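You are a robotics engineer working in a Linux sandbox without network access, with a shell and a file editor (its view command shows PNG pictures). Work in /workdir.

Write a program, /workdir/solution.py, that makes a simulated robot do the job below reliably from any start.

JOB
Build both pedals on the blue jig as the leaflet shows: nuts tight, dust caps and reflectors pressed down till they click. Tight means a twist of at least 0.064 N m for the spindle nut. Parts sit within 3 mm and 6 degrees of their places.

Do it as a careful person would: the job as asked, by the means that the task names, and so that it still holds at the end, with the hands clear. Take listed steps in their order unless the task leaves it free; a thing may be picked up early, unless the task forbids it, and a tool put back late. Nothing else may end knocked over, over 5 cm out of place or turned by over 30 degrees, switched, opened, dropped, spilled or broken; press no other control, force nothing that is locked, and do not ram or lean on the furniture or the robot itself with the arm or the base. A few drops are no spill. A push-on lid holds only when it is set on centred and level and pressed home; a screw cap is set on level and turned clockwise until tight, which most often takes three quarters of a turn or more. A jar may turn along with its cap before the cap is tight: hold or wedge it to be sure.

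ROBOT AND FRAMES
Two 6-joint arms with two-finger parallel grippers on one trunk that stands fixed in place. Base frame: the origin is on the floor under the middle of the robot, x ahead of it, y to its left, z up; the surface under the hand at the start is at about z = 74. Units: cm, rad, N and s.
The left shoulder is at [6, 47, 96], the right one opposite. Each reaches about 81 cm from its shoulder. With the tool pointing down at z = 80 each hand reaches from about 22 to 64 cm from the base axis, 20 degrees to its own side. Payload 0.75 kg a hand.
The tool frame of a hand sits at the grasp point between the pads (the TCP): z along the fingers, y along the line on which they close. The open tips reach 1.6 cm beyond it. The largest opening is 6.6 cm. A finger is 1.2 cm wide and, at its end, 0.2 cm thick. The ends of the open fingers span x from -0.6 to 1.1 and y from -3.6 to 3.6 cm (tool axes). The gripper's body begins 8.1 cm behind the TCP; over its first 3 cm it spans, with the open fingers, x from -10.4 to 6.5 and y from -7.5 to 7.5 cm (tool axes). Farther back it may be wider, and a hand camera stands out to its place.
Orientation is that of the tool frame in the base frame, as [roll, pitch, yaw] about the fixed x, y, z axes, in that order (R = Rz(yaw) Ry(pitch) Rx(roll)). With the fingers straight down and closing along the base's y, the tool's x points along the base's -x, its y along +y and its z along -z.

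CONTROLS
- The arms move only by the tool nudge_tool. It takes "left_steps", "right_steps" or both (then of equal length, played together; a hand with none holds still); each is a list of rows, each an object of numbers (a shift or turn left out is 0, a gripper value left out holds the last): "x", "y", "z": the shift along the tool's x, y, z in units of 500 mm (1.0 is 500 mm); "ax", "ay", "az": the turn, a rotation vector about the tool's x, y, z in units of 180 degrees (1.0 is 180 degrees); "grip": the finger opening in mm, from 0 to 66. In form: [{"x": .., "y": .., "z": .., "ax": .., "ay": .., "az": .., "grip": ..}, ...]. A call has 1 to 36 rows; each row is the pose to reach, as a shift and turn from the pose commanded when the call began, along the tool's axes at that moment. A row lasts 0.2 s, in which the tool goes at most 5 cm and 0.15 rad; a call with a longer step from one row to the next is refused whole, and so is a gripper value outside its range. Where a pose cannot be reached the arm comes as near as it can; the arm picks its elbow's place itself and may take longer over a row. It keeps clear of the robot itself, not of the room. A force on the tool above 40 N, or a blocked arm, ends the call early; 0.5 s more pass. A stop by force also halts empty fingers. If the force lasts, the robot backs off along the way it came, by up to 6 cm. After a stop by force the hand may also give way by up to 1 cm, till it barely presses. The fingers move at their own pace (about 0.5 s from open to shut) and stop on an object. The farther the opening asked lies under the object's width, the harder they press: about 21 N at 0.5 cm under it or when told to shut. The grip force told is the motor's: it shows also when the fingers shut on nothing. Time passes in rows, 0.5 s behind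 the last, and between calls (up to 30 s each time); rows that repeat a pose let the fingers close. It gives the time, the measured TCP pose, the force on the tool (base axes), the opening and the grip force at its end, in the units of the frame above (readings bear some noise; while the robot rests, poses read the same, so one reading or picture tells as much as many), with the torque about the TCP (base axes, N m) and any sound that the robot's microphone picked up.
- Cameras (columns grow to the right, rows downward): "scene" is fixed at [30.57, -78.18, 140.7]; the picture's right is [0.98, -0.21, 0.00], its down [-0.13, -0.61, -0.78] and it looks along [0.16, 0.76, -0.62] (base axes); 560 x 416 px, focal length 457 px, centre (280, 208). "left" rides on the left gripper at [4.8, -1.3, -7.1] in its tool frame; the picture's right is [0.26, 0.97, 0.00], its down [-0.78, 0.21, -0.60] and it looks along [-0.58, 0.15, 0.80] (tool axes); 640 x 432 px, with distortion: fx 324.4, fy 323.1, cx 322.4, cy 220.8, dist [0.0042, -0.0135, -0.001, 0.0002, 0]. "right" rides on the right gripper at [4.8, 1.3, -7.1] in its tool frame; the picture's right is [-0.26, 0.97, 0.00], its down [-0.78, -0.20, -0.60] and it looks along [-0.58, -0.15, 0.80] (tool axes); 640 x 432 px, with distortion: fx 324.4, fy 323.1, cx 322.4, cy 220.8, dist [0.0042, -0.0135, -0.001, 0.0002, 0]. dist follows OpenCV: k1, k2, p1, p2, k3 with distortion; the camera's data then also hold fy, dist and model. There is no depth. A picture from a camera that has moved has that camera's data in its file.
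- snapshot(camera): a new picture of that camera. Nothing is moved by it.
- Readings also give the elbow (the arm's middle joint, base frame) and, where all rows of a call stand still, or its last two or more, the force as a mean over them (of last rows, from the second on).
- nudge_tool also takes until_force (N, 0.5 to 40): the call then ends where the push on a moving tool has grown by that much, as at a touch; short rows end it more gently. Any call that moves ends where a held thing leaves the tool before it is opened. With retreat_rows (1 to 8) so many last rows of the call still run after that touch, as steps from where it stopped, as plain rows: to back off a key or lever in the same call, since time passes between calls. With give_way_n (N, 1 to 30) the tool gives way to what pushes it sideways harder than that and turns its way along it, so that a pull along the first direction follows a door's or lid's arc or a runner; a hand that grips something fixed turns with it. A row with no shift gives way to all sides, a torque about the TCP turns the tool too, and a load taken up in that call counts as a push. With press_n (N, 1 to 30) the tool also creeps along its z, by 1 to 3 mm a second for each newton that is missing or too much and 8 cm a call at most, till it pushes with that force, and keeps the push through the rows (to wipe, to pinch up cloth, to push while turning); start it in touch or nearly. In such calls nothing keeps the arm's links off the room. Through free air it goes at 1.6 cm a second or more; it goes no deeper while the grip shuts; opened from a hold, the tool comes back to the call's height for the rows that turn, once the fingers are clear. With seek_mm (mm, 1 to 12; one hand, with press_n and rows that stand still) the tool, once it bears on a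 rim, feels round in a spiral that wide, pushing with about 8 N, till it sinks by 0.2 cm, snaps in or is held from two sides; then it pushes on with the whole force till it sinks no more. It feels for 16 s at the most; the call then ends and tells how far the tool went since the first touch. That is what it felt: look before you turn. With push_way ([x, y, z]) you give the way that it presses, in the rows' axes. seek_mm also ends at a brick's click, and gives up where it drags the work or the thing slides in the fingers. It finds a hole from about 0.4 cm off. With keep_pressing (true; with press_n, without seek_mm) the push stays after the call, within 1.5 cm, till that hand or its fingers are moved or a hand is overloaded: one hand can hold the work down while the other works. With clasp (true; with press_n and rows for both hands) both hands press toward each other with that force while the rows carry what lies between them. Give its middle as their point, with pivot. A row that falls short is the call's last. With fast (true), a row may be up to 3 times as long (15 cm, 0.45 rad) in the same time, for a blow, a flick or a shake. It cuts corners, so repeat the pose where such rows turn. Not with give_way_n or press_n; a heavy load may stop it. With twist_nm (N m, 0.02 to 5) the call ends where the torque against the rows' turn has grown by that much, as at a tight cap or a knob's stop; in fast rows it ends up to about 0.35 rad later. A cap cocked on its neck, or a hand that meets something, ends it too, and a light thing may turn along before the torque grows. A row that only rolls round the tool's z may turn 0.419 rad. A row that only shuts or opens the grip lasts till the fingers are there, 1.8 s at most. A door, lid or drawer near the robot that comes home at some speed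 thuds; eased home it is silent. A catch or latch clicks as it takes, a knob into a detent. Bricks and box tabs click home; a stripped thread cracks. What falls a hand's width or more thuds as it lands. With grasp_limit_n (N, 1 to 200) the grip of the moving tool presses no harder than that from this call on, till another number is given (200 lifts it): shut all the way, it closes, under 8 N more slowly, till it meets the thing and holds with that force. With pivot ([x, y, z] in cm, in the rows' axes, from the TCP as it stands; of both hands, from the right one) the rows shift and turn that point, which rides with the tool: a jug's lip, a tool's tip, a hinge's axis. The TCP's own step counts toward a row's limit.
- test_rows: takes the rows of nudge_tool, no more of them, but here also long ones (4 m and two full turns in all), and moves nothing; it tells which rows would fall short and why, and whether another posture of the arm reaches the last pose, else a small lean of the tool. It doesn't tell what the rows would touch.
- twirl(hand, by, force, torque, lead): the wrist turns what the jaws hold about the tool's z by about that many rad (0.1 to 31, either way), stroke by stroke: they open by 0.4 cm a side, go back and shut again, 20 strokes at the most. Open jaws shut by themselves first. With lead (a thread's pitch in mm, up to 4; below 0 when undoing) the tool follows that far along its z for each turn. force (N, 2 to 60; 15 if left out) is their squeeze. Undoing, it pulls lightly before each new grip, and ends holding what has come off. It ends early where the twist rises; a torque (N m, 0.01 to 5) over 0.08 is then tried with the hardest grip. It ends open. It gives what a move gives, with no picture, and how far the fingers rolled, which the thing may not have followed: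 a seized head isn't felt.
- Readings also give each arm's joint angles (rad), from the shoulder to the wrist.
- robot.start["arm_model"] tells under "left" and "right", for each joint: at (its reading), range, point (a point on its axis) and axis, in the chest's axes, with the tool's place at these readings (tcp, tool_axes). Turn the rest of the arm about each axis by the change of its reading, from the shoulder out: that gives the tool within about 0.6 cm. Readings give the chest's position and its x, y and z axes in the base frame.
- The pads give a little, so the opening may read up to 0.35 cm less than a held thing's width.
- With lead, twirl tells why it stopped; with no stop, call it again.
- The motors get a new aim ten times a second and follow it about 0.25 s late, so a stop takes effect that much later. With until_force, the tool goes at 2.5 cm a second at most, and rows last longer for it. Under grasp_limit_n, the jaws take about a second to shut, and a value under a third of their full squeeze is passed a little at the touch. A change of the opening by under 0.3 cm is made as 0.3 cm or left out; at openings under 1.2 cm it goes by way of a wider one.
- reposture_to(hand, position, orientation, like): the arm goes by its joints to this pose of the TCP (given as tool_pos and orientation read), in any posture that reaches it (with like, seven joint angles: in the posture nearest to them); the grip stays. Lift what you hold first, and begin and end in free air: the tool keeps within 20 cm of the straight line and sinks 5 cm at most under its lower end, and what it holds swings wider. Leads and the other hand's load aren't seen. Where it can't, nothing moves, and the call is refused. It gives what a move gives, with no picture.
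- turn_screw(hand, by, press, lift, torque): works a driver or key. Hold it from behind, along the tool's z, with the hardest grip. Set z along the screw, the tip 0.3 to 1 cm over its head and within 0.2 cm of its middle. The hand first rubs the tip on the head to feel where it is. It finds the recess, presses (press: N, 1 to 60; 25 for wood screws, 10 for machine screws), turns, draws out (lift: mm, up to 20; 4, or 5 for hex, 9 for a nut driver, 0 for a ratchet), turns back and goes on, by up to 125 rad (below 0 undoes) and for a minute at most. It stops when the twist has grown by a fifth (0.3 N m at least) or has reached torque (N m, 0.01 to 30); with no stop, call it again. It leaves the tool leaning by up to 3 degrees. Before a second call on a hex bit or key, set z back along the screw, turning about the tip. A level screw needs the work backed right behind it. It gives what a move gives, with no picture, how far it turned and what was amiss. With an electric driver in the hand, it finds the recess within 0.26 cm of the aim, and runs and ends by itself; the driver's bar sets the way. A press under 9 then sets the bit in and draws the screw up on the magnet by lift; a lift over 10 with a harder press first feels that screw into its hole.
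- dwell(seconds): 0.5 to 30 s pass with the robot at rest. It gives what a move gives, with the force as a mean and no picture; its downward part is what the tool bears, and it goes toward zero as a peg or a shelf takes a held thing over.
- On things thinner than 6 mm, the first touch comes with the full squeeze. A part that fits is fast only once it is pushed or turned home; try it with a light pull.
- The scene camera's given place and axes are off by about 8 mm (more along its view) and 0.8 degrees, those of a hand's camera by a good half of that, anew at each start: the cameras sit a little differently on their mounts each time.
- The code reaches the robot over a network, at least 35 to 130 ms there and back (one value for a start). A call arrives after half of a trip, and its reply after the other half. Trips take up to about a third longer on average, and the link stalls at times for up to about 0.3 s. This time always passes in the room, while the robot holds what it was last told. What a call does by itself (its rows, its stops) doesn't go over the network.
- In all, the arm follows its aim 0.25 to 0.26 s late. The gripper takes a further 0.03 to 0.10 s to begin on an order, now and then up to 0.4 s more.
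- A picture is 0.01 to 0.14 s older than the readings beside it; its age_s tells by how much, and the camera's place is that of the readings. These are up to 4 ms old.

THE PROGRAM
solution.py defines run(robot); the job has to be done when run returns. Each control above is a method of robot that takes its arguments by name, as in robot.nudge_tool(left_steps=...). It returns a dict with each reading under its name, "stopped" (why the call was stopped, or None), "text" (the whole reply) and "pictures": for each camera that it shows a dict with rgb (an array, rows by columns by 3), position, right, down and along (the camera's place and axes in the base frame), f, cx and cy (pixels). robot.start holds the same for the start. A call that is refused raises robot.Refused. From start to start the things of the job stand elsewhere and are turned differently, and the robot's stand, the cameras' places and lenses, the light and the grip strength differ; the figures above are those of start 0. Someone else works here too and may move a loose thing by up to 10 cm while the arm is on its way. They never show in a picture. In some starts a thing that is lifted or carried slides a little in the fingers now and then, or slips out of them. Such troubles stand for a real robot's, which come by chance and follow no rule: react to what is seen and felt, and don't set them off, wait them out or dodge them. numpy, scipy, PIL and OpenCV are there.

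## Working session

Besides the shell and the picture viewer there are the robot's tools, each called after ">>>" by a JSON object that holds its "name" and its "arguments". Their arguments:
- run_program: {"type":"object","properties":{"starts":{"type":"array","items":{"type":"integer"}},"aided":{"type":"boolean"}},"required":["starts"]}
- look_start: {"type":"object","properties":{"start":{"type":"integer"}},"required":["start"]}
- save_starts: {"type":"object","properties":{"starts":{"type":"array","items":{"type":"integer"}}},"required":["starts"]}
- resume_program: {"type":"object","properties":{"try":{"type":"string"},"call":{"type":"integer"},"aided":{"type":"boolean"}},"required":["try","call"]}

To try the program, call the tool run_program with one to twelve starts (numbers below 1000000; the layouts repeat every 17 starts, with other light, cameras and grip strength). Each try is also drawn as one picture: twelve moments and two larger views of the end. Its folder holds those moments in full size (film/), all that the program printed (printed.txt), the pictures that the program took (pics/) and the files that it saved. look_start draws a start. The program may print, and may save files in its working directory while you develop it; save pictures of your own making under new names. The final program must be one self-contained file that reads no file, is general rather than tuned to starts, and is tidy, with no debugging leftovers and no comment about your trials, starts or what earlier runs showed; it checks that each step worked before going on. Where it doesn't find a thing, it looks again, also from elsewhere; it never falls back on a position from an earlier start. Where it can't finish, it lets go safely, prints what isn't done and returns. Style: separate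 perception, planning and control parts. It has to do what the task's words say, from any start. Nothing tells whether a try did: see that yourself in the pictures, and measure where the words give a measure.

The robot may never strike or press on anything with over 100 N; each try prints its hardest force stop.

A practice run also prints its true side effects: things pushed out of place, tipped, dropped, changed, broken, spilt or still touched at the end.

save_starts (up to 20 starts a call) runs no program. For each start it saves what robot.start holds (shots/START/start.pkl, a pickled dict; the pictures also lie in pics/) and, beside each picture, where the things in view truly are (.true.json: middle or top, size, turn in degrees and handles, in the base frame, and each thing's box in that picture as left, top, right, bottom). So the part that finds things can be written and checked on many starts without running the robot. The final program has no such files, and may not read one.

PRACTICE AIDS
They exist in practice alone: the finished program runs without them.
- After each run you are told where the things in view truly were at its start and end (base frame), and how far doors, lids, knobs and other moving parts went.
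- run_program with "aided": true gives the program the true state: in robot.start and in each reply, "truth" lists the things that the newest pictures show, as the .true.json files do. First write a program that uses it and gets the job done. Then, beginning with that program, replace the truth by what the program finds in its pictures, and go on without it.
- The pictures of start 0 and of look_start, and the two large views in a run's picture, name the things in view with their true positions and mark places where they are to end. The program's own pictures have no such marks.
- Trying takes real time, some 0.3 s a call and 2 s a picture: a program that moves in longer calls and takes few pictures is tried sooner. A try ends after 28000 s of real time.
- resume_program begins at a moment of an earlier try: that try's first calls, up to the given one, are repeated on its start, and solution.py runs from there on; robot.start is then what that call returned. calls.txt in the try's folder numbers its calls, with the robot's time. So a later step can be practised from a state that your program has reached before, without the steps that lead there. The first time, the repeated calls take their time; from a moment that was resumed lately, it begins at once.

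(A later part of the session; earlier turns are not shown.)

```bash
cd /workdir && cat src/p7_plan.py
```

```text
# ======================================================================================
# Planning: how parts are held and where they go
# ======================================================================================

def tool_axes(azimuth, lean):
    """Fingers that lean from straight down toward an azimuth. The camera rides below them and sees
    the work from the side; with a lean under zero it rides above them and sees the work from the top."""
    return rz(azimuth + math.pi * (lean < 0)) @ ry(math.pi - lean)


PAD = np.array([(x, 0, FINGER_TIP - back) for back in np.arange(0, 3, 0.04)
                for x in np.arange(-0.17 - 0.35 * back, 0.83 + 0.11 * back, 0.04)])


def pad_point(axes, depth):
    """The middle of the pads at a depth over their lowest corner, in the tool's frame."""
    heights = PAD @ axes[2]
    return PAD[np.abs(heights - heights.min() - depth) < 0.04].mean(0)


def pad_pose(point, axes, depth):
    return pose(point - axes @ pad_point(axes, depth), axes)


# The tool's pose on a part, the point held, and by how much the closing fingers turn the part.
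Grasp = collections.namedtuple('Grasp', 'tool point width opening skew cost')


def grasps(point, width, opening, depth, leans, azimuths=(0,), skews=(0,), cost=0.0):
    """Grasps of a point from many ways, in degrees; with no depth, by the very ends of the fingers."""
    result = []
    for lean, sign, azimuth, skew in itertools.product(leans, (1, -1), azimuths, skews):
        axes = tool_axes((azimuth + skew) * DEG, sign * lean * DEG)
        pad = pad_point(axes * np.sign(90 - lean), depth) if depth else np.array([0.3, 0, 1.2])
        result.append(Grasp(pose(point - axes @ pad, axes), np.array(point, float), width, opening, skew * DEG,
                            cost + (skew / 14) ** 2))
    return result


LEANS = (26, 33, 40, 47, 54)
GRASPS = {
    'spindle': grasps((0, 0, 4.2), 1.12, 3.0, 1.15, (35, 42, 49, 55), range(0, 180, 10)),
    'seal': grasps((0, 0, 0.15), 2.1, 3.4, 0.55, LEANS),
    'inner bearing': grasps((0, 0, 0.25), 2.14, 3.4, 0.65, LEANS),
    'outer bearing': grasps((0, 0, 0.25), 1.62, 3.0, 0.5, LEANS),
    'washer': grasps((0, 0, 0.1), 1.6, 3.0, 0.45, LEANS),
    'nut': grasps((0, 0, 0.3), 1.3, 2.8, 0.5, LEANS, (30,), (0, 10, -10, 20, -20)),
    'cap': grasps((0, 0, 1.1), 2.5, 4.0, 0.7, (*LEANS, 61, 68, 126, 133, 140)),
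    'reflector': (grasps((0, 0, 5.7), 0.44, 2.4, 0.6, (24, 30, 36, 42, 48, 54), (90,))
                  + grasps((0, 0, 5.6), 1.3, 2.8, 0.5, (38, 45, 52), cost=3)),
    'body': (grasps((0, 0, 8.0), 2.04, 4.5, 1.1, (12, *LEANS, 61), skews=(0, 10, -10, 20, -20))
             + grasps((2.6, 0, 7.9), 1.98, 4.5, 0.9, (*LEANS, 61), (0, 180), (0, 10, -10, 20, -20), cost=2)
             + grasps((0, 0, 8.65), 2.06, 3.4, 0.22, (40, 47, 54, 61, 68), range(40, 150, 10), cost=4)
             + grasps((0, 0, 5.7), 1.82, 3.2, None, (58, 64, 70), (90,), cost=7))}
GRIP_LIMITS = {'seal': 8, 'cap': 22}

# The heights of a part's foot where it meets what takes it, where it is surely in, where it is let go
# and where it then rests; how far off centre it may be; the lean that shows the work best, and the
# cost of leaning the other way.
Fit = collections.namedtuple('Fit', 'entry deep release seat snug lean other_way')
FITS = {
    'spindle': Fit(1.9, 0.45, 0.05, 0.0, 0.3, 35, 4),
    'seal': Fit(SPINDLE_LENGTH, 4.0, 2.9, 2.35, 0.4, 33, 4),
    'inner bearing': Fit(SPINDLE_LENGTH, 4.2, 3.15, 2.65, 0.4, 33, 4),
    'body': Fit(SPINDLE_LENGTH, 2.98, 2.7, 2.65, 0.4, 36, 1),
    'outer bearing': Fit(SPINDLE_LENGTH, 12.3, 11.85, 10.97, 0.15, -33, 12),
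    'washer': Fit(SPINDLE_LENGTH, 12.3, 11.95, 11.45, 0.15, -33, 12),
    'nut': Fit(SPINDLE_LENGTH, 12.75, 11.9, 12.45, 0.07, -33, 12),
    'cap': Fit(SPINDLE_LENGTH, 11.8, 10.9, 11.45, 0.1, -33, 3),
    'reflector': Fit(FRAME_TOP, 4.3, 3.4, 2.6, 0.4, 42, 5)}


class Place:
    """Where a part of a kind belongs on a pedal; reflectors have one at each end of the body."""

    def __init__(self, pedal, kind, part, end=0):
        self.pedal, self.kind, self.part, self.end, self.fit = pedal, kind, part, end, FITS[kind]
        self.yaws = np.arange(0, {'body': 180, 'nut': 60}.get(kind, 1), 10) * DEG
        self.done = False

    def __str__(self):
        return f"the {'left' if self.pedal.side > 0 else 'right'} pedal's {self.kind}"

    @property
    def base(self):
        return self.pedal.body if self.end else self.pedal.sway

    def local(self, height, yaw=0.0):
        return pose((self.end * CHANNEL_X, 0, height), rz(yaw))

    def pose(self, height, yaw=0.0):
        return self.base.pose @ self.local(height, yaw)


# ======================================================================================
# Planning: reach, room and ways
# ======================================================================================

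def gripper_points(side):
    """Points on the gripper's bar, housing and cameras, in the tool's frame."""
    def prism(half, corners):
        return np.array([(x, y, z) for y in (-half, half) for x, z in corners], float), 'black'

    return Shape([box((-3.2, 2.9), 7.6, (-11.1, -8.1), 'black'), box(3, 4, (-23, -11.1), 'black'),
                  prism(2.3, ((-10.5, -9.4), (-6.4, -11.3), (-11.7, -12), (-7.6, -13.9))),
                  prism(2, ((-7, -11.5), (-7.6, -13.9), (-2.5, -11.5), (-2.5, -15))),
                  box((3.9, 6.5), (-1.3 * side - 1.2, -1.3 * side + 1.2), (-9.3, -6.7), 'black')]).surface(1.1)


GRIPPER = {side: gripper_points(side) for side in (1, -1)}
FINGER = finger_shape(1).surface(0.7)
STAND_OFF = 7.0
LIFT = 2.6
RUN_UP = 14 * DEG


@functools.cache
def load_points(kind):
    return SHAPES[kind].surface(0.9)


def raised(tools, height):
    """One pose or many, moved up."""
    result = np.array(tools)
    result[..., 2, 3] += height
    return result


def backed(tools, way):
    """One pose of the tool or many, drawn back along the fingers."""
    return tools @ pose(-way * EZ)


def push_pose(body_pose, angle, way, end, axes):
    """The tool's pose at which shut fingertips touch one end of a body that has turned by an angle, to turn it on one way."""
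    frame = body_pose @ pose(axes=rz(angle))
    ahead = frame[:3, 1] * end * way
    tips = np.vstack([(PAD + np.outer(0.18 + 0.43 * (FINGER_TIP - PAD[:, 2]), EY)) * [1, side, 1] for side in (1, -1)]) @ axes.T
    tips = tips[tips[:, 2] < tips[:, 2].min() + 0.65]
    middle = np.array([*tips[:, :2].mean(0), tips[:, 2].min()])
    contact = apply(frame, (4.0 * end, -0.99 * end * way, FRAME_TOP - 0.65))
    return pose(contact - middle - ahead * ((tips - middle) @ ahead).max(), axes)


def blend(start, end, share):
    """The pose that lies a share of the way from start to end."""
    rotation = turn(share * turn_vector(end[:3, :3] @ start[:3, :3].T)) @ start[:3, :3]
    return pose(start[:3, 3] + share * (end[:3, 3] - start[:3, 3]), rotation)


def steps_between(start, end, shift, angle):
    """How many steps of a shift and an angle at most lie between two poses, as a fraction."""
    far = np.linalg.norm(end[:3, 3] - start[:3, 3]) / shift
    return max(far, np.linalg.norm(turn_vector(end[:3, :3] @ start[:3, :3].T)) / angle)


def straight(hand, start, end, step):
    """Joint readings along the straight way of the true tool from one pose to another."""
    count = max(1, math.ceil(steps_between(start, end, step, step * 0.045)))
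    return [hand.joints_for(blend(start, end, (k + 1) / count)) for k in range(count)]


def paced(hand, corners, step):
    """Joint readings through others, with even steps of the tool that start and end gently."""
    fine = np.vstack([np.linspace(a, b, math.ceil(np.abs(b - a).max() / 0.06) + 2)[:-1]
                      for a, b in zip(corners, corners[1:])] + [corners[-1]])
    tools = [hand.tool_at(q) for q in fine]
    way = np.cumsum([0] + [steps_between(a, b, step, 0.135) + 1e-9 for a, b in zip(tools, tools[1:])])
    count = math.ceil(way[-1]) + 1
    steps = np.minimum(1, np.minimum(np.arange(count) + 1, count - np.arange(count)) / 2)
    marks = np.cumsum(steps) * way[-1] / steps.sum()
    return list(np.column_stack([np.interp(marks, way, column) for column in fine.T]))


# The first leg of a part's way: who takes it how, where it goes, and whether that is its place.
Leg = collections.namedtuple('Leg', 'cost hand grasp target final')


class Planner:
    """Weighs poses by how easily an arm reaches them and how much room they leave."""

    REGRASP = 9.0

    def __init__(self, scene):
        self.scene = scene

    @staticmethod
    def strain(hand, runs):
        """The cost of holding each run of tool poses (poses by runs): a stretched arm or straight wrist is unsteady."""
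        q = hand.joints_for(np.asarray(runs))
        cost = (0.89 / np.maximum(q[..., 2], 0.1)) ** 5 + (0.25 / np.maximum(q[..., 4], 0.01)) ** 2
        cost += (np.maximum(np.abs(q[..., 3]) - 1.4, 0) / 0.7) ** 2 + (np.maximum(np.abs(q[..., 5]) - 2.5, 0) / 0.35) ** 2
        smooth = np.abs(np.diff(q, axis=0)).max(axis=(0, -1), initial=0) < 1.4
        return np.where(hand.kinematics.allows(q).all(0) & smooth, (cost.max(0) + cost[0]) / 2, np.inf)

    @staticmethod
    def _points(hand, tool, gap, load):
        """Points on the gripper with the forearm, and on the fingers with their load."""
        elbow, wrist = hand.kinematics.forward(hand.joints_for(tool))[1][2:4] + hand.shoulder
        forearm = np.linspace(wrist, elbow, 12)[:, None] + 4.5 * np.vstack([np.eye(3), -np.eye(3)])
        tips = [(FINGER + gap / 2 * EY) * [1, side, 1] for side in (1, -1)]
        tips += [apply(load.local, load_points(load.name))] if load else []
        return np.vstack([apply(tool, GRIPPER[hand.side]), *forearm]), apply(tool, np.vstack(tips))

    def room(self, hand, tool, gap, load=None, skip=()):
        """How far the gripper, and how far the fingers with their load, stay from everything else."""
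        bulk, tips = self._points(hand, tool, gap, load)
        points = np.vstack([bulk, tips])
        free = np.concatenate([bulk[:, 2], tips[:, 2] + 0.5]) - self.scene.floor
        for thing in self.scene.things:
            if thing not in skip and thing.parent is not hand.tool:
                local = apply(inverse(thing.pose), points)
                near = np.linalg.norm(local - thing.shape.middle, axis=1) < thing.shape.radius + 3
                if near.any():
                    free[near] = np.minimum(free[near], thing.shape.distance(local[near]))
        return free[:len(bulk)].min(), free[len(bulk):].min()

    def crowding(self, hand, tools, gap, skip=()):
        """The cost of the least room at some poses."""
        cost = 0.0
        for tool in tools:
            bulk, tips = self.room(hand, tool, gap, skip=skip)
            if bulk < 0.3 or tips < -0.1:
                return np.inf
            cost = max(cost, (max(1.6 - bulk, 0) / 0.5) ** 2 + (max(0.5 - tips, 0) / 0.3) ** 2)
        return cost

    def choose(self, runs, costs, gap, hands=None, skip=()):
        """The cost, hand and index of the best of many runs of tool poses (poses by runs)."""
        hands, runs, best = hands or self.scene.hands, np.asarray(runs), (np.inf, None, None)
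        totals = np.array([self.strain(hand, runs) + costs for hand in hands])
        for h, k in zip(*np.unravel_index(np.argsort(totals, axis=None)[:300], totals.shape)):
            if totals[h, k] >= best[0] - 0.2:
                break
            total = totals[h, k] + self.crowding(hands[h], runs[:, k], gap, skip)
            best = (total, hands[h], k) if total < best[0] else best
        if best[1] is None:
            raise Mishap('neither hand gets there')
        return best

    def _aloft(self, hand, tool, height, gap, load):
        """A pose raised until nothing hangs under a height, and drawn in as far as the arm needs."""
        tool = raised(tool, max(0, height - np.vstack(self._points(hand, tool, gap, load))[:, 2].min()))
        wrist = tool[:3, 3] - Kinematics.HAND * tool[:3, 2] - hand.shoulder
        excess = np.hypot(*wrist[:2]) - math.sqrt(max(58.8 ** 2 - wrist[2] ** 2, 400))
        return shifted(tool, -max(excess, 0) * unit(wrist * [1, 1, 0]))

    def route(self, hand, target, gap, load=None):
        """Joint readings on the lowest way to a pose that keeps well clear of everything."""
        start, best = hand.tool.pose, (-np.inf, None)
        ends = [(end[:3, 3], min(self.room(hand, end, gap, load)) - 0.3) for end in (start, target)]
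        for height in (0, 80, 85, 91, 94, 98, 102):
            first, last = (self._aloft(hand, end, height, gap, load) if height else end for end in (start, target))
            rise = [hand.joints, *straight(hand, start, first, 2)]
            drop = [hand.joints_for(last), *straight(hand, last, target, 2)]
            if not hand.kinematics.allows(np.array([rise[-1], drop[0]])).all() and height:
                continue
            legs = ((rise, 3.0), ([rise[-1], drop[0]], 4.2), (drop, 3.0))
            path = [q for corners, step in legs if np.abs(corners[-1] - corners[0]).max() > 0.004
                    for q in paced(hand, corners, step)] or drop[-1:]
            margin = np.inf
            for tool in map(hand.tool_at, path):
                need = min(2.2, *(room + 0.25 * np.linalg.norm(tool[:3, 3] - at) for at, room in ends))
                margin = min(margin, min(self.room(hand, tool, gap, load)) - need)
                if margin < best[0]:
                    break
            best = max(best, (margin, path), key=lambda pair: pair[0])
            if margin >= 0:
                break
        if best[0] < -1.7:
            raise Mishap('no free way leads there')
        return best[1]

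    def vantage(self, point, distance, sight=-EZ, hands=None):
        """A hand and a pose from which its camera sees a point, about along a line of sight."""
        options = []
        for hand in hands or self.scene.hands:
            axes = [tool_axes(azimuth * DEG, lean * DEG) for azimuth in range(-120, 121, 12) for lean in range(-59, 45, 8)]
            cameras = np.array([pose(axes=one) for one in axes]) @ hand.mount
            tools = np.array([pose(point - distance * camera[:3, 2] - camera[:3, 3], one) for camera, one in zip(cameras, axes)])
            costs = 30 * (1 - cameras[:, :3, 2] @ unit(sight)) + 0.3 * np.abs(hand.joints_for(tools) - hand.joints).max(1)
            with contextlib.suppress(Mishap):
                cost, _, k = self.choose([tools], costs, 6.6, [hand])
                options.append((cost, hand, tools[k]))
        if not options:
            raise Mishap('neither hand gets a view there')
        return min(options, key=lambda option: option[0])[1:]

    def fingertips(self, point, depth, gap, azimuths, costs=lambda azimuth: 0, skip=()):
        """A hand and the tool's axes for working at a point with the pads, while the tool turns by some azimuths."""
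        attitudes = [(azimuth * DEG, lean * DEG) for azimuth in range(-110, 111, 5) for lean in (-44, -36, -28, 22, 30, 37, 44, 51)]
        runs = [[pad_pose(point, tool_axes(azimuth + by, lean), depth) for azimuth, lean in attitudes] for by in azimuths]
        totals = [((lean - 30 * DEG * np.sign(lean)) / 0.3) ** 2 + (lean < 0) + costs(azimuth) for azimuth, lean in attitudes]
        _, hand, k = self.choose([*runs, backed(np.array(runs[0]), 4)], totals, gap, skip=skip)
        return hand, tool_axes(*attitudes[k])

    def sweep(self, body, by):
        """A hand, an end of the body and the tool's axes for pushing the body round by an angle."""
        options = [(end, tool_axes(azimuth * DEG, lean * DEG)) for end in (1, -1) for azimuth in range(-105, 106, 15)
                   for lean in (-38, -25, 15, 30, 43)]
        angles = np.linspace(-RUN_UP * np.sign(by), by, 4)
        runs = np.array([[push_pose(body.pose, angle, np.sign(by), *option) for option in options] for angle in angles])
        riding = [thing for thing in self.scene.things if body in (thing, thing.parent)]
        _, hand, k = self.choose([raised(runs[0], 3), *runs], 0, 0, skip=riding)
        return hand, *options[k]

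    def _rests(self, part):
        """Poses in which a part may be set down on clear spots of the table."""
        grid = np.array([(x, y, TABLE + 0.3) for x in np.arange(29.0, 52) for y in np.arange(-54.0, 55)])
        reach = max(part.shape.radius, 2.0) + 2.5
        for thing in self.scene.things:
            if thing is not part:
                grid = grid[thing.shape.distance(apply(inverse(thing.pose), grid), reach) >= reach]
        spots = {tuple(grid[np.argmin(np.linalg.norm(grid[:, :2] - wish, axis=1)), :2])
                 for wish in ((34, 0), (41, 0), (38, 9), (38, -9), (48, 48), (48, -48)) if len(grid)}
        return [pose(np.array([*spot, TABLE + height]) - rz(yaw) @ axes @ part.shape.middle * [1, 1, 0], rz(yaw) @ axes)
                for spot in sorted(spots) for axes, height in RESTS[part.name].values()
                if part.name != 'body' or axes[2, 2] > 0.5
                for yaw in np.arange(0, 360 if abs(axes[2, 2]) < 0.5 else PERIODS.get(part.name, 1), 20) * DEG]

    def parking(self, part):
        """The pose on the table in which a held part is set down most easily."""
        rests = self._rests(part)
        tools = np.reshape(rests, (-1, 4, 4)) @ inverse(part.local)
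        costs = (np.arccos(np.clip(-tools[:, 2, 2], -1, 1)) / 0.7) ** 4
        return rests[self.choose([raised(tools, 0.5), raised(tools, LIFT)], costs, part.grasp.opening, [part.holder])[2]]

    def grasp_pose(self, part_pose, grasp):
        """The tool's pose for a grasp, raised where the fingertips would dig into what lies under the part."""
        tool = part_pose @ grasp.tool
        level = self.scene.level_at(apply(part_pose, [grasp.point]))[0]
        return raised(tool, max(0, level + 0.06 - apply(tool, PAD)[:, 2].min()))

    def plan(self, place, direct=False):
        """The first leg of the best way to bring a part to its place, if need be by setting it down in between."""
        leg = self._search(place, [])
        if leg.cost > self.REGRASP + 5 and not direct:
            leg = self._search(place, self._rests(place.part))
        if leg.hand is None:
            raise Mishap(f'no grasp takes the {place.kind} to its place')
        return leg

    def _search(self, place, rests):
        """Finds the cheapest chain of grasps over a part's poses; room is only checked along chains that look best."""
        part, fit, hands = place.part, place.fit, self.scene.hands
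        holds = GRASPS[part.name] + ([part.grasp._replace(tool=inverse(part.local))] if part.state == 'held' else [])
        spins = np.array([pose(axes=rz(yaw * DEG)) for yaw in range(0, 360, PERIODS.get(part.name, 10))])
        poses, stops = np.array([part.pose, *rests, *(place.pose(fit.release + 0.4, yaw) for yaw in place.yaws)]), len(rests) + 1
        tools = poses[:, None, None] @ (spins @ np.array([hold.tool for hold in holds])[:, None])
        rises = np.where(np.arange(len(poses)) < stops, LIFT, fit.entry + 0.8 - fit.release)

        tilt, slope = np.arccos(np.clip(-tools[..., 2, 2], -1, 1)) / DEG, np.abs(tools[..., 2, 1])
        attitude = (np.maximum(tilt - 45, 0) / 15) ** 2 + (slope / 0.2) ** 2
        attitude[stops:] = ((tilt[stops:] - abs(fit.lean)) / 14) ** 2 + fit.other_way * (tools[stops:, ..., 2, 0] * fit.lean > 0)
        attitude[stops:] += (part.name == 'body') * np.abs(place.yaws - math.pi / 2)[:, None, None]
        attitude[1:stops] += self.REGRASP
        usable = (tilt < 74) & (slope < 0.45)
        cost = np.full((len(hands), *usable.shape), np.inf)
        some = tools[usable]
        for h, hand in enumerate(hands):
            runs = [backed(some, STAND_OFF), some, raised(some, rises[np.nonzero(usable)[0]])]
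            cost[h][usable] = self.strain(hand, runs[1:]) + attitude[usable] + 0.1 * self.strain(hand, runs[:2])
        checked = np.zeros(cost.shape, bool)
        if part.state == 'held':
            cost[:, 0], checked[:, 0] = np.inf, True
            cost[hands.index(part.holder), 0, -1, 0] = 0

        for _ in range(600):
            chain, total = self._cheapest(cost, stops, np.array([hold.cost for hold in holds]))
            fresh = [index for index in chain if not checked[index]]
            if not fresh:
                break
            for h, p, g, s in fresh:
                tool = self.grasp_pose(poses[p] @ spins[s], holds[g]) if p < stops else tools[p, g, s]
                run = [tool, backed(tool, STAND_OFF / 2), backed(tool, STAND_OFF), raised(tool, rises[p] / 2), raised(tool, rises[p])]
                cost[h, p, g, s] += self.crowding(hands[h], run, holds[g].opening - 0.4 * (p > 0), [part])
                checked[h, p, g, s] = True
        if fresh or not chain:
            return Leg(np.inf, None, None, None, False)
        (h, _, g, s), (_, p, _, t) = chain[:2]
        grasp = holds[g]._replace(tool=spins[s] @ holds[g].tool, point=apply(spins[s], holds[g].point))
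        return Leg(total, hands[h], grasp, tools[p, g, t] @ inverse(grasp.tool), p >= stops)

    @staticmethod
    def _cheapest(cost, stops, grasp_costs):
        """The indices (hand, pose, grasp, spin) of takes and puts from the first pose to a pose beyond stops, and their cost."""
        least, value = cost.min(3), np.where(np.arange(cost.shape[1]) < stops, np.inf, 0)
        for _ in range(3 if stops > 1 else 1):
            onward = (least + value[:, None])[:, 1:].min(1) + grasp_costs
            value[:stops] = (least[:, :stops] + onward[:, None]).min(axis=(0, 2))
        chain, p = [], 0
        while p < stops and np.isfinite(value[0]) and len(chain) < 8:
            h, g = np.unravel_index(np.argmin(least[:, p] + onward), onward.shape)
            following = 1 + np.argmin((least[h, :, g] + value)[1:])
            chain += [(h, at, g, np.argmin(cost[h, at, g])) for at in (p, following)]
            p = following
        return chain, value[0]
```

```bash
cd /workdir && cat src/p8_arm.py src/p9_skills.py
```

```text
# ======================================================================================
# Control: moving one soft arm
# ======================================================================================

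class Arm:
    """Moves a hand. Every joint trails its command by its sag and friction, so the command leads it by that much."""

    STIFFNESS = np.array([60.0, 260.0, 285.0, 77.0, 120.0, 10.0])

    def __init__(self, robot, hand):
        self.robot, self.hand, self.kinematics = robot, hand, hand.kinematics
        self.command = hand.read_pose
        self.heading = np.zeros(6)
        self.learned = {-1: np.zeros(6), 1: np.zeros(6)}
        self.reply, self.clicks = {}, 0

    def _band(self, q, heading):
        """The lead at which each joint starts to move in its heading; for a heading of 0, its sag."""
        _, points, lines = self.kinematics.forward(q)
        centres = np.array([points[2] / 2, (points[2] + points[3]) / 2, points[3] + 8 * self.kinematics.sign * lines[5]])
        shoulder = np.sum(np.cross(centres, -EZ) @ lines[1]) * 0.088
        elbow = np.sum(np.cross(centres[1:] - points[2], -EZ) @ lines[2]) * 0.088
        sag = np.array([0, -2.4 - 2.25 * shoulder, -1.6 * elbow, 0, -3.5, 0]) / 1000
        friction = np.array([3, 6.5 + abs(shoulder), 6, 0.5, 0.7, 1]) / 1000
        ahead, back = (1 + heading) / 2, (1 - heading) / 2
        return sag + heading * friction + ahead * self.learned[1] + back * self.learned[-1]

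    def _send(self, commands, grip, options):
        """Plays joint commands as rows; tells whether the call ran to its end."""
        poses = [self.command]
        for q in commands:
            last, target = poses[-1], shifted(self.kinematics.forward(q)[0], self.hand.shoulder)
            count = max(1, math.ceil(steps_between(last, target, 4.8, 0.145)))
            poses += [blend(last, target, (k + 1) / count) for k in range(count)]
        for first in range(1, len(poses), 36):
            rows = []
            for target in poses[first:first + 36]:
                local = inverse(self.command) @ target
                values = np.concatenate([local[:3, 3] / 50, turn_vector(local[:3, :3]) / math.pi])
                rows.append(dict(zip(('x', 'y', 'z', 'ax', 'ay', 'az'), map(float, values))))
                if grip is not None:
                    rows[-1]['grip'] = float(np.clip(10 * grip, 0, 66))
            self._take(self.robot.nudge_tool(**{self.hand.name + '_steps': rows}, **options), target)
            if self.reply['stopped'] or any('out of reach' in key for key in self.reply):
                self._take_up_command()
                return False
        return True

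    def _take(self, reply, command):
        self.reply, self.command = reply, command
        self.clicks += any(word in str(reply.get('heard')) for word in ('snap', 'click'))
        self.hand.read(reply)

    def _take_up_command(self):
        """After a call that ended early the command is unknown, so it is set anew where the arm stands."""
        self.heading, self.command = np.zeros(6), self.hand.latest
        q = self.hand.joints + self._band(self.hand.joints, self.heading)
        target = shifted(self.kinematics.forward(q)[0], self.hand.shoulder)
        with contextlib.suppress(self.robot.Refused):
            self._take(self.robot.reposture_to(
                hand=self.hand.name, position=target[:3, 3].tolist(), like=np.insert(q, 2, 0.0).tolist(),
                orientation=Rotation.from_matrix(target[:3, :3]).as_euler('xyz').tolist()), target)

    def follow(self, path, grip=None, rest=1, free=True, **options):
        """Takes the joints through a path of readings; in free air it learns from where they end."""
        start = previous = self.hand.joints
        commands = []
        for q in path:
            self.heading = np.where(np.abs(q - previous) > 2e-4, np.sign(q - previous), self.heading)
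            commands.append(q + self._band(q, self.heading))
            previous = q
        done = self._send(commands + commands[-1:] * rest, grip, options)
        if done and free:
            miss = np.clip(previous - self.hand.joints, -0.01, 0.01) * ((self.hand.joints - start) * self.heading > 0.01)
            for way in (-1, 1):
                self.learned[way] += np.where(self.heading == way, miss * [0.1, 0.3, 0.1, 0.03, 0.05, 0.03], 0)
        return done

    @property
    def commanded(self):
        return self.kinematics.solve(shifted(self.command, -self.hand.shoulder))

    def move(self, target, step=2.5, **options):
        return self.follow(straight(self.hand, self.hand.tool.pose, target, step), **options)

    def grip(self, opening, rows=1, **options):
        """Opens or shuts the fingers while the arm keeps its command."""
        return self._send([self.commanded] * rows, opening, options)

    def edge(self, point, across, down=0.0):
        """One small step of a point of the tool, on top of the command. Waist and wrist take it across,
        since they have little friction; the whole arm takes it down."""
        q, command = self.hand.joints, self.commanded
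        jacobian, shares = self.kinematics.jacobian(q, point), np.array([1, 0, 0.15, 0.4, 1, 0])
        columns = jacobian[:2] * shares
        step = columns.T @ np.linalg.solve(columns @ columns.T + np.eye(2), across) * shares
        if down:
            sink = np.linalg.solve(jacobian.T @ jacobian + 0.002 * np.eye(6), -down * jacobian[2])
            self.heading = np.sign(sink)
            slack = (self._band(q, self.heading) - (command - q))[1] * self.heading[1]
            step += sink + np.eye(6)[1] * max(slack - 0.004, 0) * self.heading[1]
        return self._send([command + step], None, {})

    def push(self, tool, point, way, forces):
        """With the tool about at a pose, pushes a point of it one way with each of some forces in turn."""
        q = self.hand.joints_for(tool)
        torques = way @ self.kinematics.jacobian(q, point)[:3] / 100
        self.heading = np.sign(torques)
        return self._send([q + self._band(q, self.heading) + torques * force / self.STIFFNESS for force in forces], None, {})


# ======================================================================================
# Control: what one hand does with the parts
# ======================================================================================

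STROKE = 48 * DEG
NUT_SQUEEZE = 20
TIGHT = 0.07


class Worker:
    """The skills of one arm. Each checks its own result and raises a Mishap where that is wrong."""

    TOUCH = 3.5
    SLIPS = (spread([0.015, 0.005, 0.015], [0.15, 0.5, 0.15]), spread([0.15, 0.02, 0.15], [1, 5, 1]),
             spread([0.5, 0.03, 0.5], [2, 14, 2]))
    SHIFTS = (spread([0.02, 0.02, 0], [0, 0, 0.3]), spread([0.3, 0.3, 0.03], [1, 1, 5]))

    def __init__(self, robot, scene, planner, hand):
        self.scene, self.planner, self.hand, self.arm = scene, planner, hand, Arm(robot, hand)
        self.load, self.load_gap, self.parked = None, 0.0, False

    # ----- moving and looking

    def _check(self, done):
        if self.load and self.hand.gap < 0.4 * self.load_gap:
            part, self.load = self.load, None
            part.lose()
            raise Mishap(f'the {part.name} has left the fingers')
        if not done:
            raise Mishap(f'the {self.hand.name} arm was stopped')

    def move(self, target, step=2.5, **options):
        self._check(self.arm.move(target, step, **options))

    def travel(self, target, grip=None):
        self.parked = False
        path = self.planner.route(self.hand, target, max(self.hand.gap, grip or 0), self.load)
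        self._check(self.arm.follow(path, grip=grip))

    def settle(self, target, point, across=0.08, height=0.08, tries=6):
        """Trims until a point of the tool is where it is at a target pose."""
        for _ in range(tries):
            error = apply(target, point) - apply(self.hand.tool.pose, point)
            if np.hypot(*error[:2]) < across and abs(error[2]) < height:
                break
            self._check(self.arm.edge(point, 0.7 * error[:2], -0.7 * error[2] * (abs(error[2]) > height)))

    def back_off(self, way):
        """Draws the empty fingers back along themselves."""
        target = backed(self.hand.tool.pose, way)
        if self.hand.reaches(target):
            self.arm.move(target, 1.2)

    def park(self):
        if not self.parked:
            spot = np.array([31, 53 * self.hand.side, 103])
            options = [pose(spot, tool_axes(0.25 * self.hand.side, 0.25) @ rz(roll * DEG)) for roll in range(0, 360, 20)]
            self.travel(min(filter(self.hand.reaches, options),
                            key=lambda tool: abs(self.hand.joints_for(tool)[5] - 0.8 * self.hand.joints[5])))
            self.parked = True

    def look(self, skip=None):
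        """Takes a picture, and fits the load and the fixed things to it."""
        view = self.scene.view(self.hand)
        if self.load:
            grip = pose(apply(self.load.pose, self.load.grasp.point), self.hand.tool.pose[:3, :3])
            view.track(self.load, self.SLIPS, grip)
        self.scene.anchor(view, [skip])
        return view

    # ----- taking and putting down

    def inspect(self, part, grasp):
        """Goes near a part and finds out exactly how it stands."""
        self.travel(backed(self.planner.grasp_pose(part.pose, grasp), STAND_OFF), grasp.opening)
        view = self.look(part)
        self.scene.check_loose(view, part)
        if part.parent:
            self._sight(part, view)
        elif not self.scene.spot(part, [view], part.centre, 18):
            raise Mishap(f'the {part.name} is no longer there')

    def _sight(self, part, view):
        if view.track(part, self.SHIFTS, pose(part.centre), 0.4) < 0.4 and view.count > 12:
            part.lose()
            raise Mishap(f'the {part.name} is no longer there')

    def pick(self, part, grasp):
        def target(back=0.0):
            return backed(self.planner.grasp_pose(part.pose, grasp), back)

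        pad = apply(inverse(grasp.tool), grasp.point)
        self.travel(target(4), grasp.opening)
        try:
            self._sight(part, self.look(part))
            self.move(target(2), 1.2)
            self._sight(part, self.look(part))
            self.move(raised(target(0.3), 0.25), 0.8)
            self.settle(raised(target(), 0.25), pad, 0.12, 0.2, 3)
            self._sight(part, self.look(part))
            self.settle(target(), pad)
            self.arm.grip(0, 2, grasp_limit_n=GRIP_LIMITS.get(part.name, 200))
            if not max(0.12, grasp.width - 0.55) < self.hand.gap < grasp.width + 0.3:
                self.arm.grip(grasp.opening)
                part.loosen(self.SHIFTS[1], pose(part.centre))
                raise Mishap(f'the fingers missed the {part.name}')
        except Mishap:
            self.back_off(4)
            raise
        self._take_up(part, grasp)
        self.move(raised(self.hand.tool.pose, LIFT), 0.6)
        self.look()

    def _take_up(self, part, grasp):
        """From now on the part rides with the tool, centred and squared by the pads."""
        tool, tray = self.hand.tool, part.parent
        part.attach(tool)
        part.local = part.local @ pose(grasp.point, rz(grasp.skew)) @ pose(-grasp.point)
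        part.loosen(spread([0.05, 0.15, 0.05], 1.5 + abs(grasp.skew) / DEG / 4), pose(apply(part.pose, grasp.point), tool.pose[:3, :3]))
        local, rows = part.seen_from(tool)
        self.scene.belief.observe([(rows[:3] - skew(local[:3, :3] @ grasp.point) @ rows[3:])[1], -(skew(local[:3, 2]) @ rows[3:])[1]],
                                  [-apply(local, grasp.point)[1], -local[1, 2]], np.array([0.02, DEG]))
        part.state, part.holder, part.grasp = 'held', self.hand, grasp
        self.load, self.load_gap = part, self.hand.gap
        if tray:
            tray.loosen(spread([0.08, 0.08, 0], [0, 0, 0.3]))

    def _let_go(self):
        part, self.load = self.load, None
        self.arm.grip(max(part.grasp.width + 1.0, 1.6))
        part.holder = None
        return part

    def set_down(self, goal):
        """Puts the load on the table."""
        def target(height):
            tool = goal @ inverse(self.load.local)
            return raised(tool, height + max(0, TABLE - apply(tool, PAD)[:, 2].min()))

        self.travel(target(LIFT))
        self.look()
        self.move(target(0.5), 0.6)
        self.settle(target(0.4), self.load.local[:3, 3], 0.3, 0.15, 3)
        for height in (0.0, -0.25, -0.5):
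            self.move(target(height), 0.3, free=False)
            if self.hand.force[2] > self.TOUCH:
                break
        self.move(target(0), 0.3, free=False)
        part = self._let_go()
        part.reset(None, goal, self.SHIFTS[1])
        part.state = 'free'
        self.back_off(STAND_OFF)
        if not self.scene.spot(part, [self.look(part)], part.centre, 18):
            raise Mishap(f'the {part.name} did not stay where it was put')

    # ----- fitting

    def _offset(self, place):
        """How far the load's axis lies beside the way into its place, and the height of its foot there."""
        local = inverse(place.base.pose) @ self.load.pose
        along = np.clip(place.fit.entry - local[2, 3], 0, self.load.shape.points[:, 2].max())
        beside = (apply(local, along * EZ) - place.local(0)[:3, 3]) * [1, 1, 0]
        return place.base.pose[:3, :3] @ beside, local[2, 3]

    def _feel(self, place):
        """The offset as a picture shows it while the load may be rocking the spindle or turning the body."""
        place.pedal.rock(0 if place.kind == 'spindle' else 1.2)
        if place.pedal.body:
            place.pedal.body.loosen(spread(0, [0, 0, 1.5]))
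        self.look()
        offset = self._offset(place)
        place.pedal.rock(0)
        return offset

    def _sink(self, place, target, aim):
        """Lowers the load until it is deep enough to let go, or bears on something."""
        fit, stride = place.fit, 0.9
        while aim > fit.release - 0.8:
            aim = max(aim - stride, fit.release) if aim > fit.release else aim - 0.25
            self.move(target(aim), 0.3 if stride < 1 else 0.4, free=False, rest=0)
            height = self._offset(place)[1]
            if height < fit.release + 0.15 or (self.hand.force[2] > self.TOUCH and height - aim > 0.25) or height - aim > 1:
                return
            stride = 0.3 if height - aim > 0.25 or height > fit.entry - 0.3 else 1.2

    def insert(self, place, goal):
        """Lowers the load into its place. Where it meets a rim it is lifted off, moved over and lowered again."""
        def target(height):
            return shifted(place.pose(height, yaw + twist) @ inverse(self.load.local), lead)

        fit, lead, twist, stalls = place.fit, np.zeros(3), 0.0, 0
        yaw = math.atan2(*(inverse(place.base.pose) @ goal)[1::-1, 0])
        self.travel(target(fit.entry + 1.6))
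        self.look()
        height = fit.entry
        self.move(target(height + 0.9), 0.6)
        self.look()
        for hop in range(18):
            self.move(target(height + 0.4), 0.6, free=False, rest=0)
            if hop == 0:
                lead -= 0.7 * self._feel(place)[0]
            self._sink(place, target, height + 0.4)
            beside, height = self._feel(place)
            if height < fit.deep and np.linalg.norm(beside) < fit.snug:
                break
            lead = np.clip(lead - 0.5 * beside, -0.6, 0.6)
            if place.kind == 'spindle' and height < fit.entry - 0.6:
                stalls += 1
                twist = (-1) ** stalls * (stalls // 2) * 4 * DEG
        else:
            self.move(target(fit.entry + 1.6), 0.6, free=False)
            raise Mishap(f'the {place.kind} does not go in')
        self.move(target(height), 0.3, free=False)
        self._leave(place, yaw)

    def _leave(self, place, yaw):
        """Lets go of the load and sees that it has come to rest in its place."""
        part = self._let_go()
        doubt = spread(0.01, [0.1, 0.1, 0]) if place.kind == 'spindle' else spread([0.03, 0.03, 0.06], [0.4, 0.4, 3])
        part.reset(place.base, place.local(place.fit.seat, yaw), doubt)
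        part.state = 'built'
        place.pedal.seat.loosen(spread([0.02, 0.02, 0], [0.1, 0.1, 0]))
        for way in (3.5, 3.0):
            self.back_off(way)
            if self.look(part).fit([part]) > 0.45:
                return
        part.lose()
        raise Mishap(f'the {part.name} is not in its place')

    # ----- working on what is built

    def press(self, part, axes, socket):
        """Presses a part's top with shut fingertips, ever harder, until it clicks. The push aims at the socket,
        so that it doesn't rock the spindle. Tells whether it clicked."""
        def target(height):
            return raised(pad_pose(apply(part.pose, part.shape.points[:, 2].max() * EZ), axes, 0.02), height)

        tip, clicks = pad_point(axes, 0.02), self.arm.clicks
        self.travel(target(2))
        self.arm.grip(0, grasp_limit_n=200)
        self.look()
        self.move(target(0.6), 0.6)
        self.look()
        lead = (apply(target(0), tip) - apply(self.hand.tool.pose, tip)) * [0.7, 0.7, 0]
        way = unit(socket - apply(target(0), tip))
        for force in (3, 16, 24, 32, 40, 48, 56):
            ramp = [*np.linspace(0, force, 2 + force // 5), force, force, force / 2, 2] if force > 3 else [-2, 0, 2, 3]
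            done = self.arm.push(shifted(target(0), lead), tip, way, ramp)
            if self.arm.clicks > clicks or not done:
                break
            beside = (apply(self.hand.tool.pose, tip) - apply(target(0), tip)) * [1, 1, 0]
            if np.linalg.norm(beside) > 0.25:
                lead -= 0.7 * beside
                self.move(shifted(target(0.4), lead), 0.6, free=False)
        self.move(target(2), 0.8)
        return self.arm.clicks > clicks

    def sweep(self, body, by, end, axes):
        """Pushes the body round on its spindle by an angle."""
        def target(angle):
            return push_pose(body.pose, angle, np.sign(by), end, axes)

        start = -RUN_UP * np.sign(by)
        self.travel(raised(target(start), 3))
        self.arm.grip(0, grasp_limit_n=200)
        before = body.local
        self.look()
        by -= turn_vector(body.local[:3, :3] @ before[:3, :3].T)[2]
        self.move(target(start), 0.8)
        self.settle(target(start), FINGER_TIP * EZ, 0.3, 0.15, 3)
        angles = np.linspace(start, by, 2 + int(abs(by - start) / (4 * DEG)))
        last = target(by + start / 3)
        self._check(self.arm.follow([self.hand.joints_for(target(angle)) for angle in angles[1:]], free=False))
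        body.local = body.local @ pose(axes=rz(by))
        self.move(raised(last, 3), 0.8)
        self.look(body).track(body, [spread(0.01, [0.1, 0.1, turned]) for turned in (4, 15, 40)], body.pose)

    def tighten(self, nut, pedal, axes):
        """Runs the nut down in strokes, until the fingers twist it hard enough and it turns no more."""
        def target(turned):
            corner = max(nut.local[2, 3] - 0.2, NUT_HOME + 0.2)
            depth = max(nut.local[2, 3] + 0.3 - corner, 0.15)
            return pad_pose(apply(pedal.sway.pose, (corner + depth) * EZ), rz(-turned) @ axes, depth)

        def twist():
            return self.hand.torque[2]

        flats = math.atan2(axes[1, 1], axes[0, 1]) - math.atan2(nut.pose[1, 0], nut.pose[0, 0])
        start, squeeze, idle, gaps = max(wrap(flats, math.pi / 3), 0), NUT_SQUEEZE, [], []
        self.travel(backed(target(start), 4), 2.3)
        self.look()
        self.move(backed(target(start), 1.5), 1.2)
        for stroke in range(60):
            if stroke % 6 == 0:
                pedal.body.loosen(spread(0, [0, 0, 3]))
                nut.loosen(spread([0, 0, 0.04], [0, 0, 5]))
                self.look()
            self.move(target(start), 2.9)
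            self.settle(target(start), pad_point(axes, 0.3), 0.15, 0.12, 3)
            try:
                self.arm.grip(0, grasp_limit_n=squeeze)
                if not 0.9 < self.hand.gap < 1.55:
                    raise Mishap('the fingers missed the nut')
                turned = start
                while True:
                    pried = len(gaps) > 3 and self.hand.gap > np.median(gaps) + 0.06
                    if pried and twist() - np.median(idle) > TIGHT:
                        return
                    if turned > start and not pried:
                        idle.append(twist())
                        gaps.append(self.hand.gap)
                    if turned > STROKE - DEG:
                        break
                    ahead = min(turned + (6 * DEG if pried else STROKE / 2), STROKE)
                    path = [self.hand.joints_for(target(angle)) for angle in np.linspace(turned, ahead, 4)[1:]]
                    self._check(self.arm.follow(path, free=False, rest=0))
                    turned = ahead
            finally:
                self.arm.grip(2.3)
            squeeze += 2 * pried
            closing = (inverse(pedal.sway.pose) @ self.hand.tool.pose)[:2, 1]
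            nut.local = pose(max(nut.local[2, 3] - NUT_PITCH / 6, NUT_HOME) * EZ, rz(math.atan2(*closing[::-1])))
            start = 0.0
        raise Mishap('the nut does not get tight')
```

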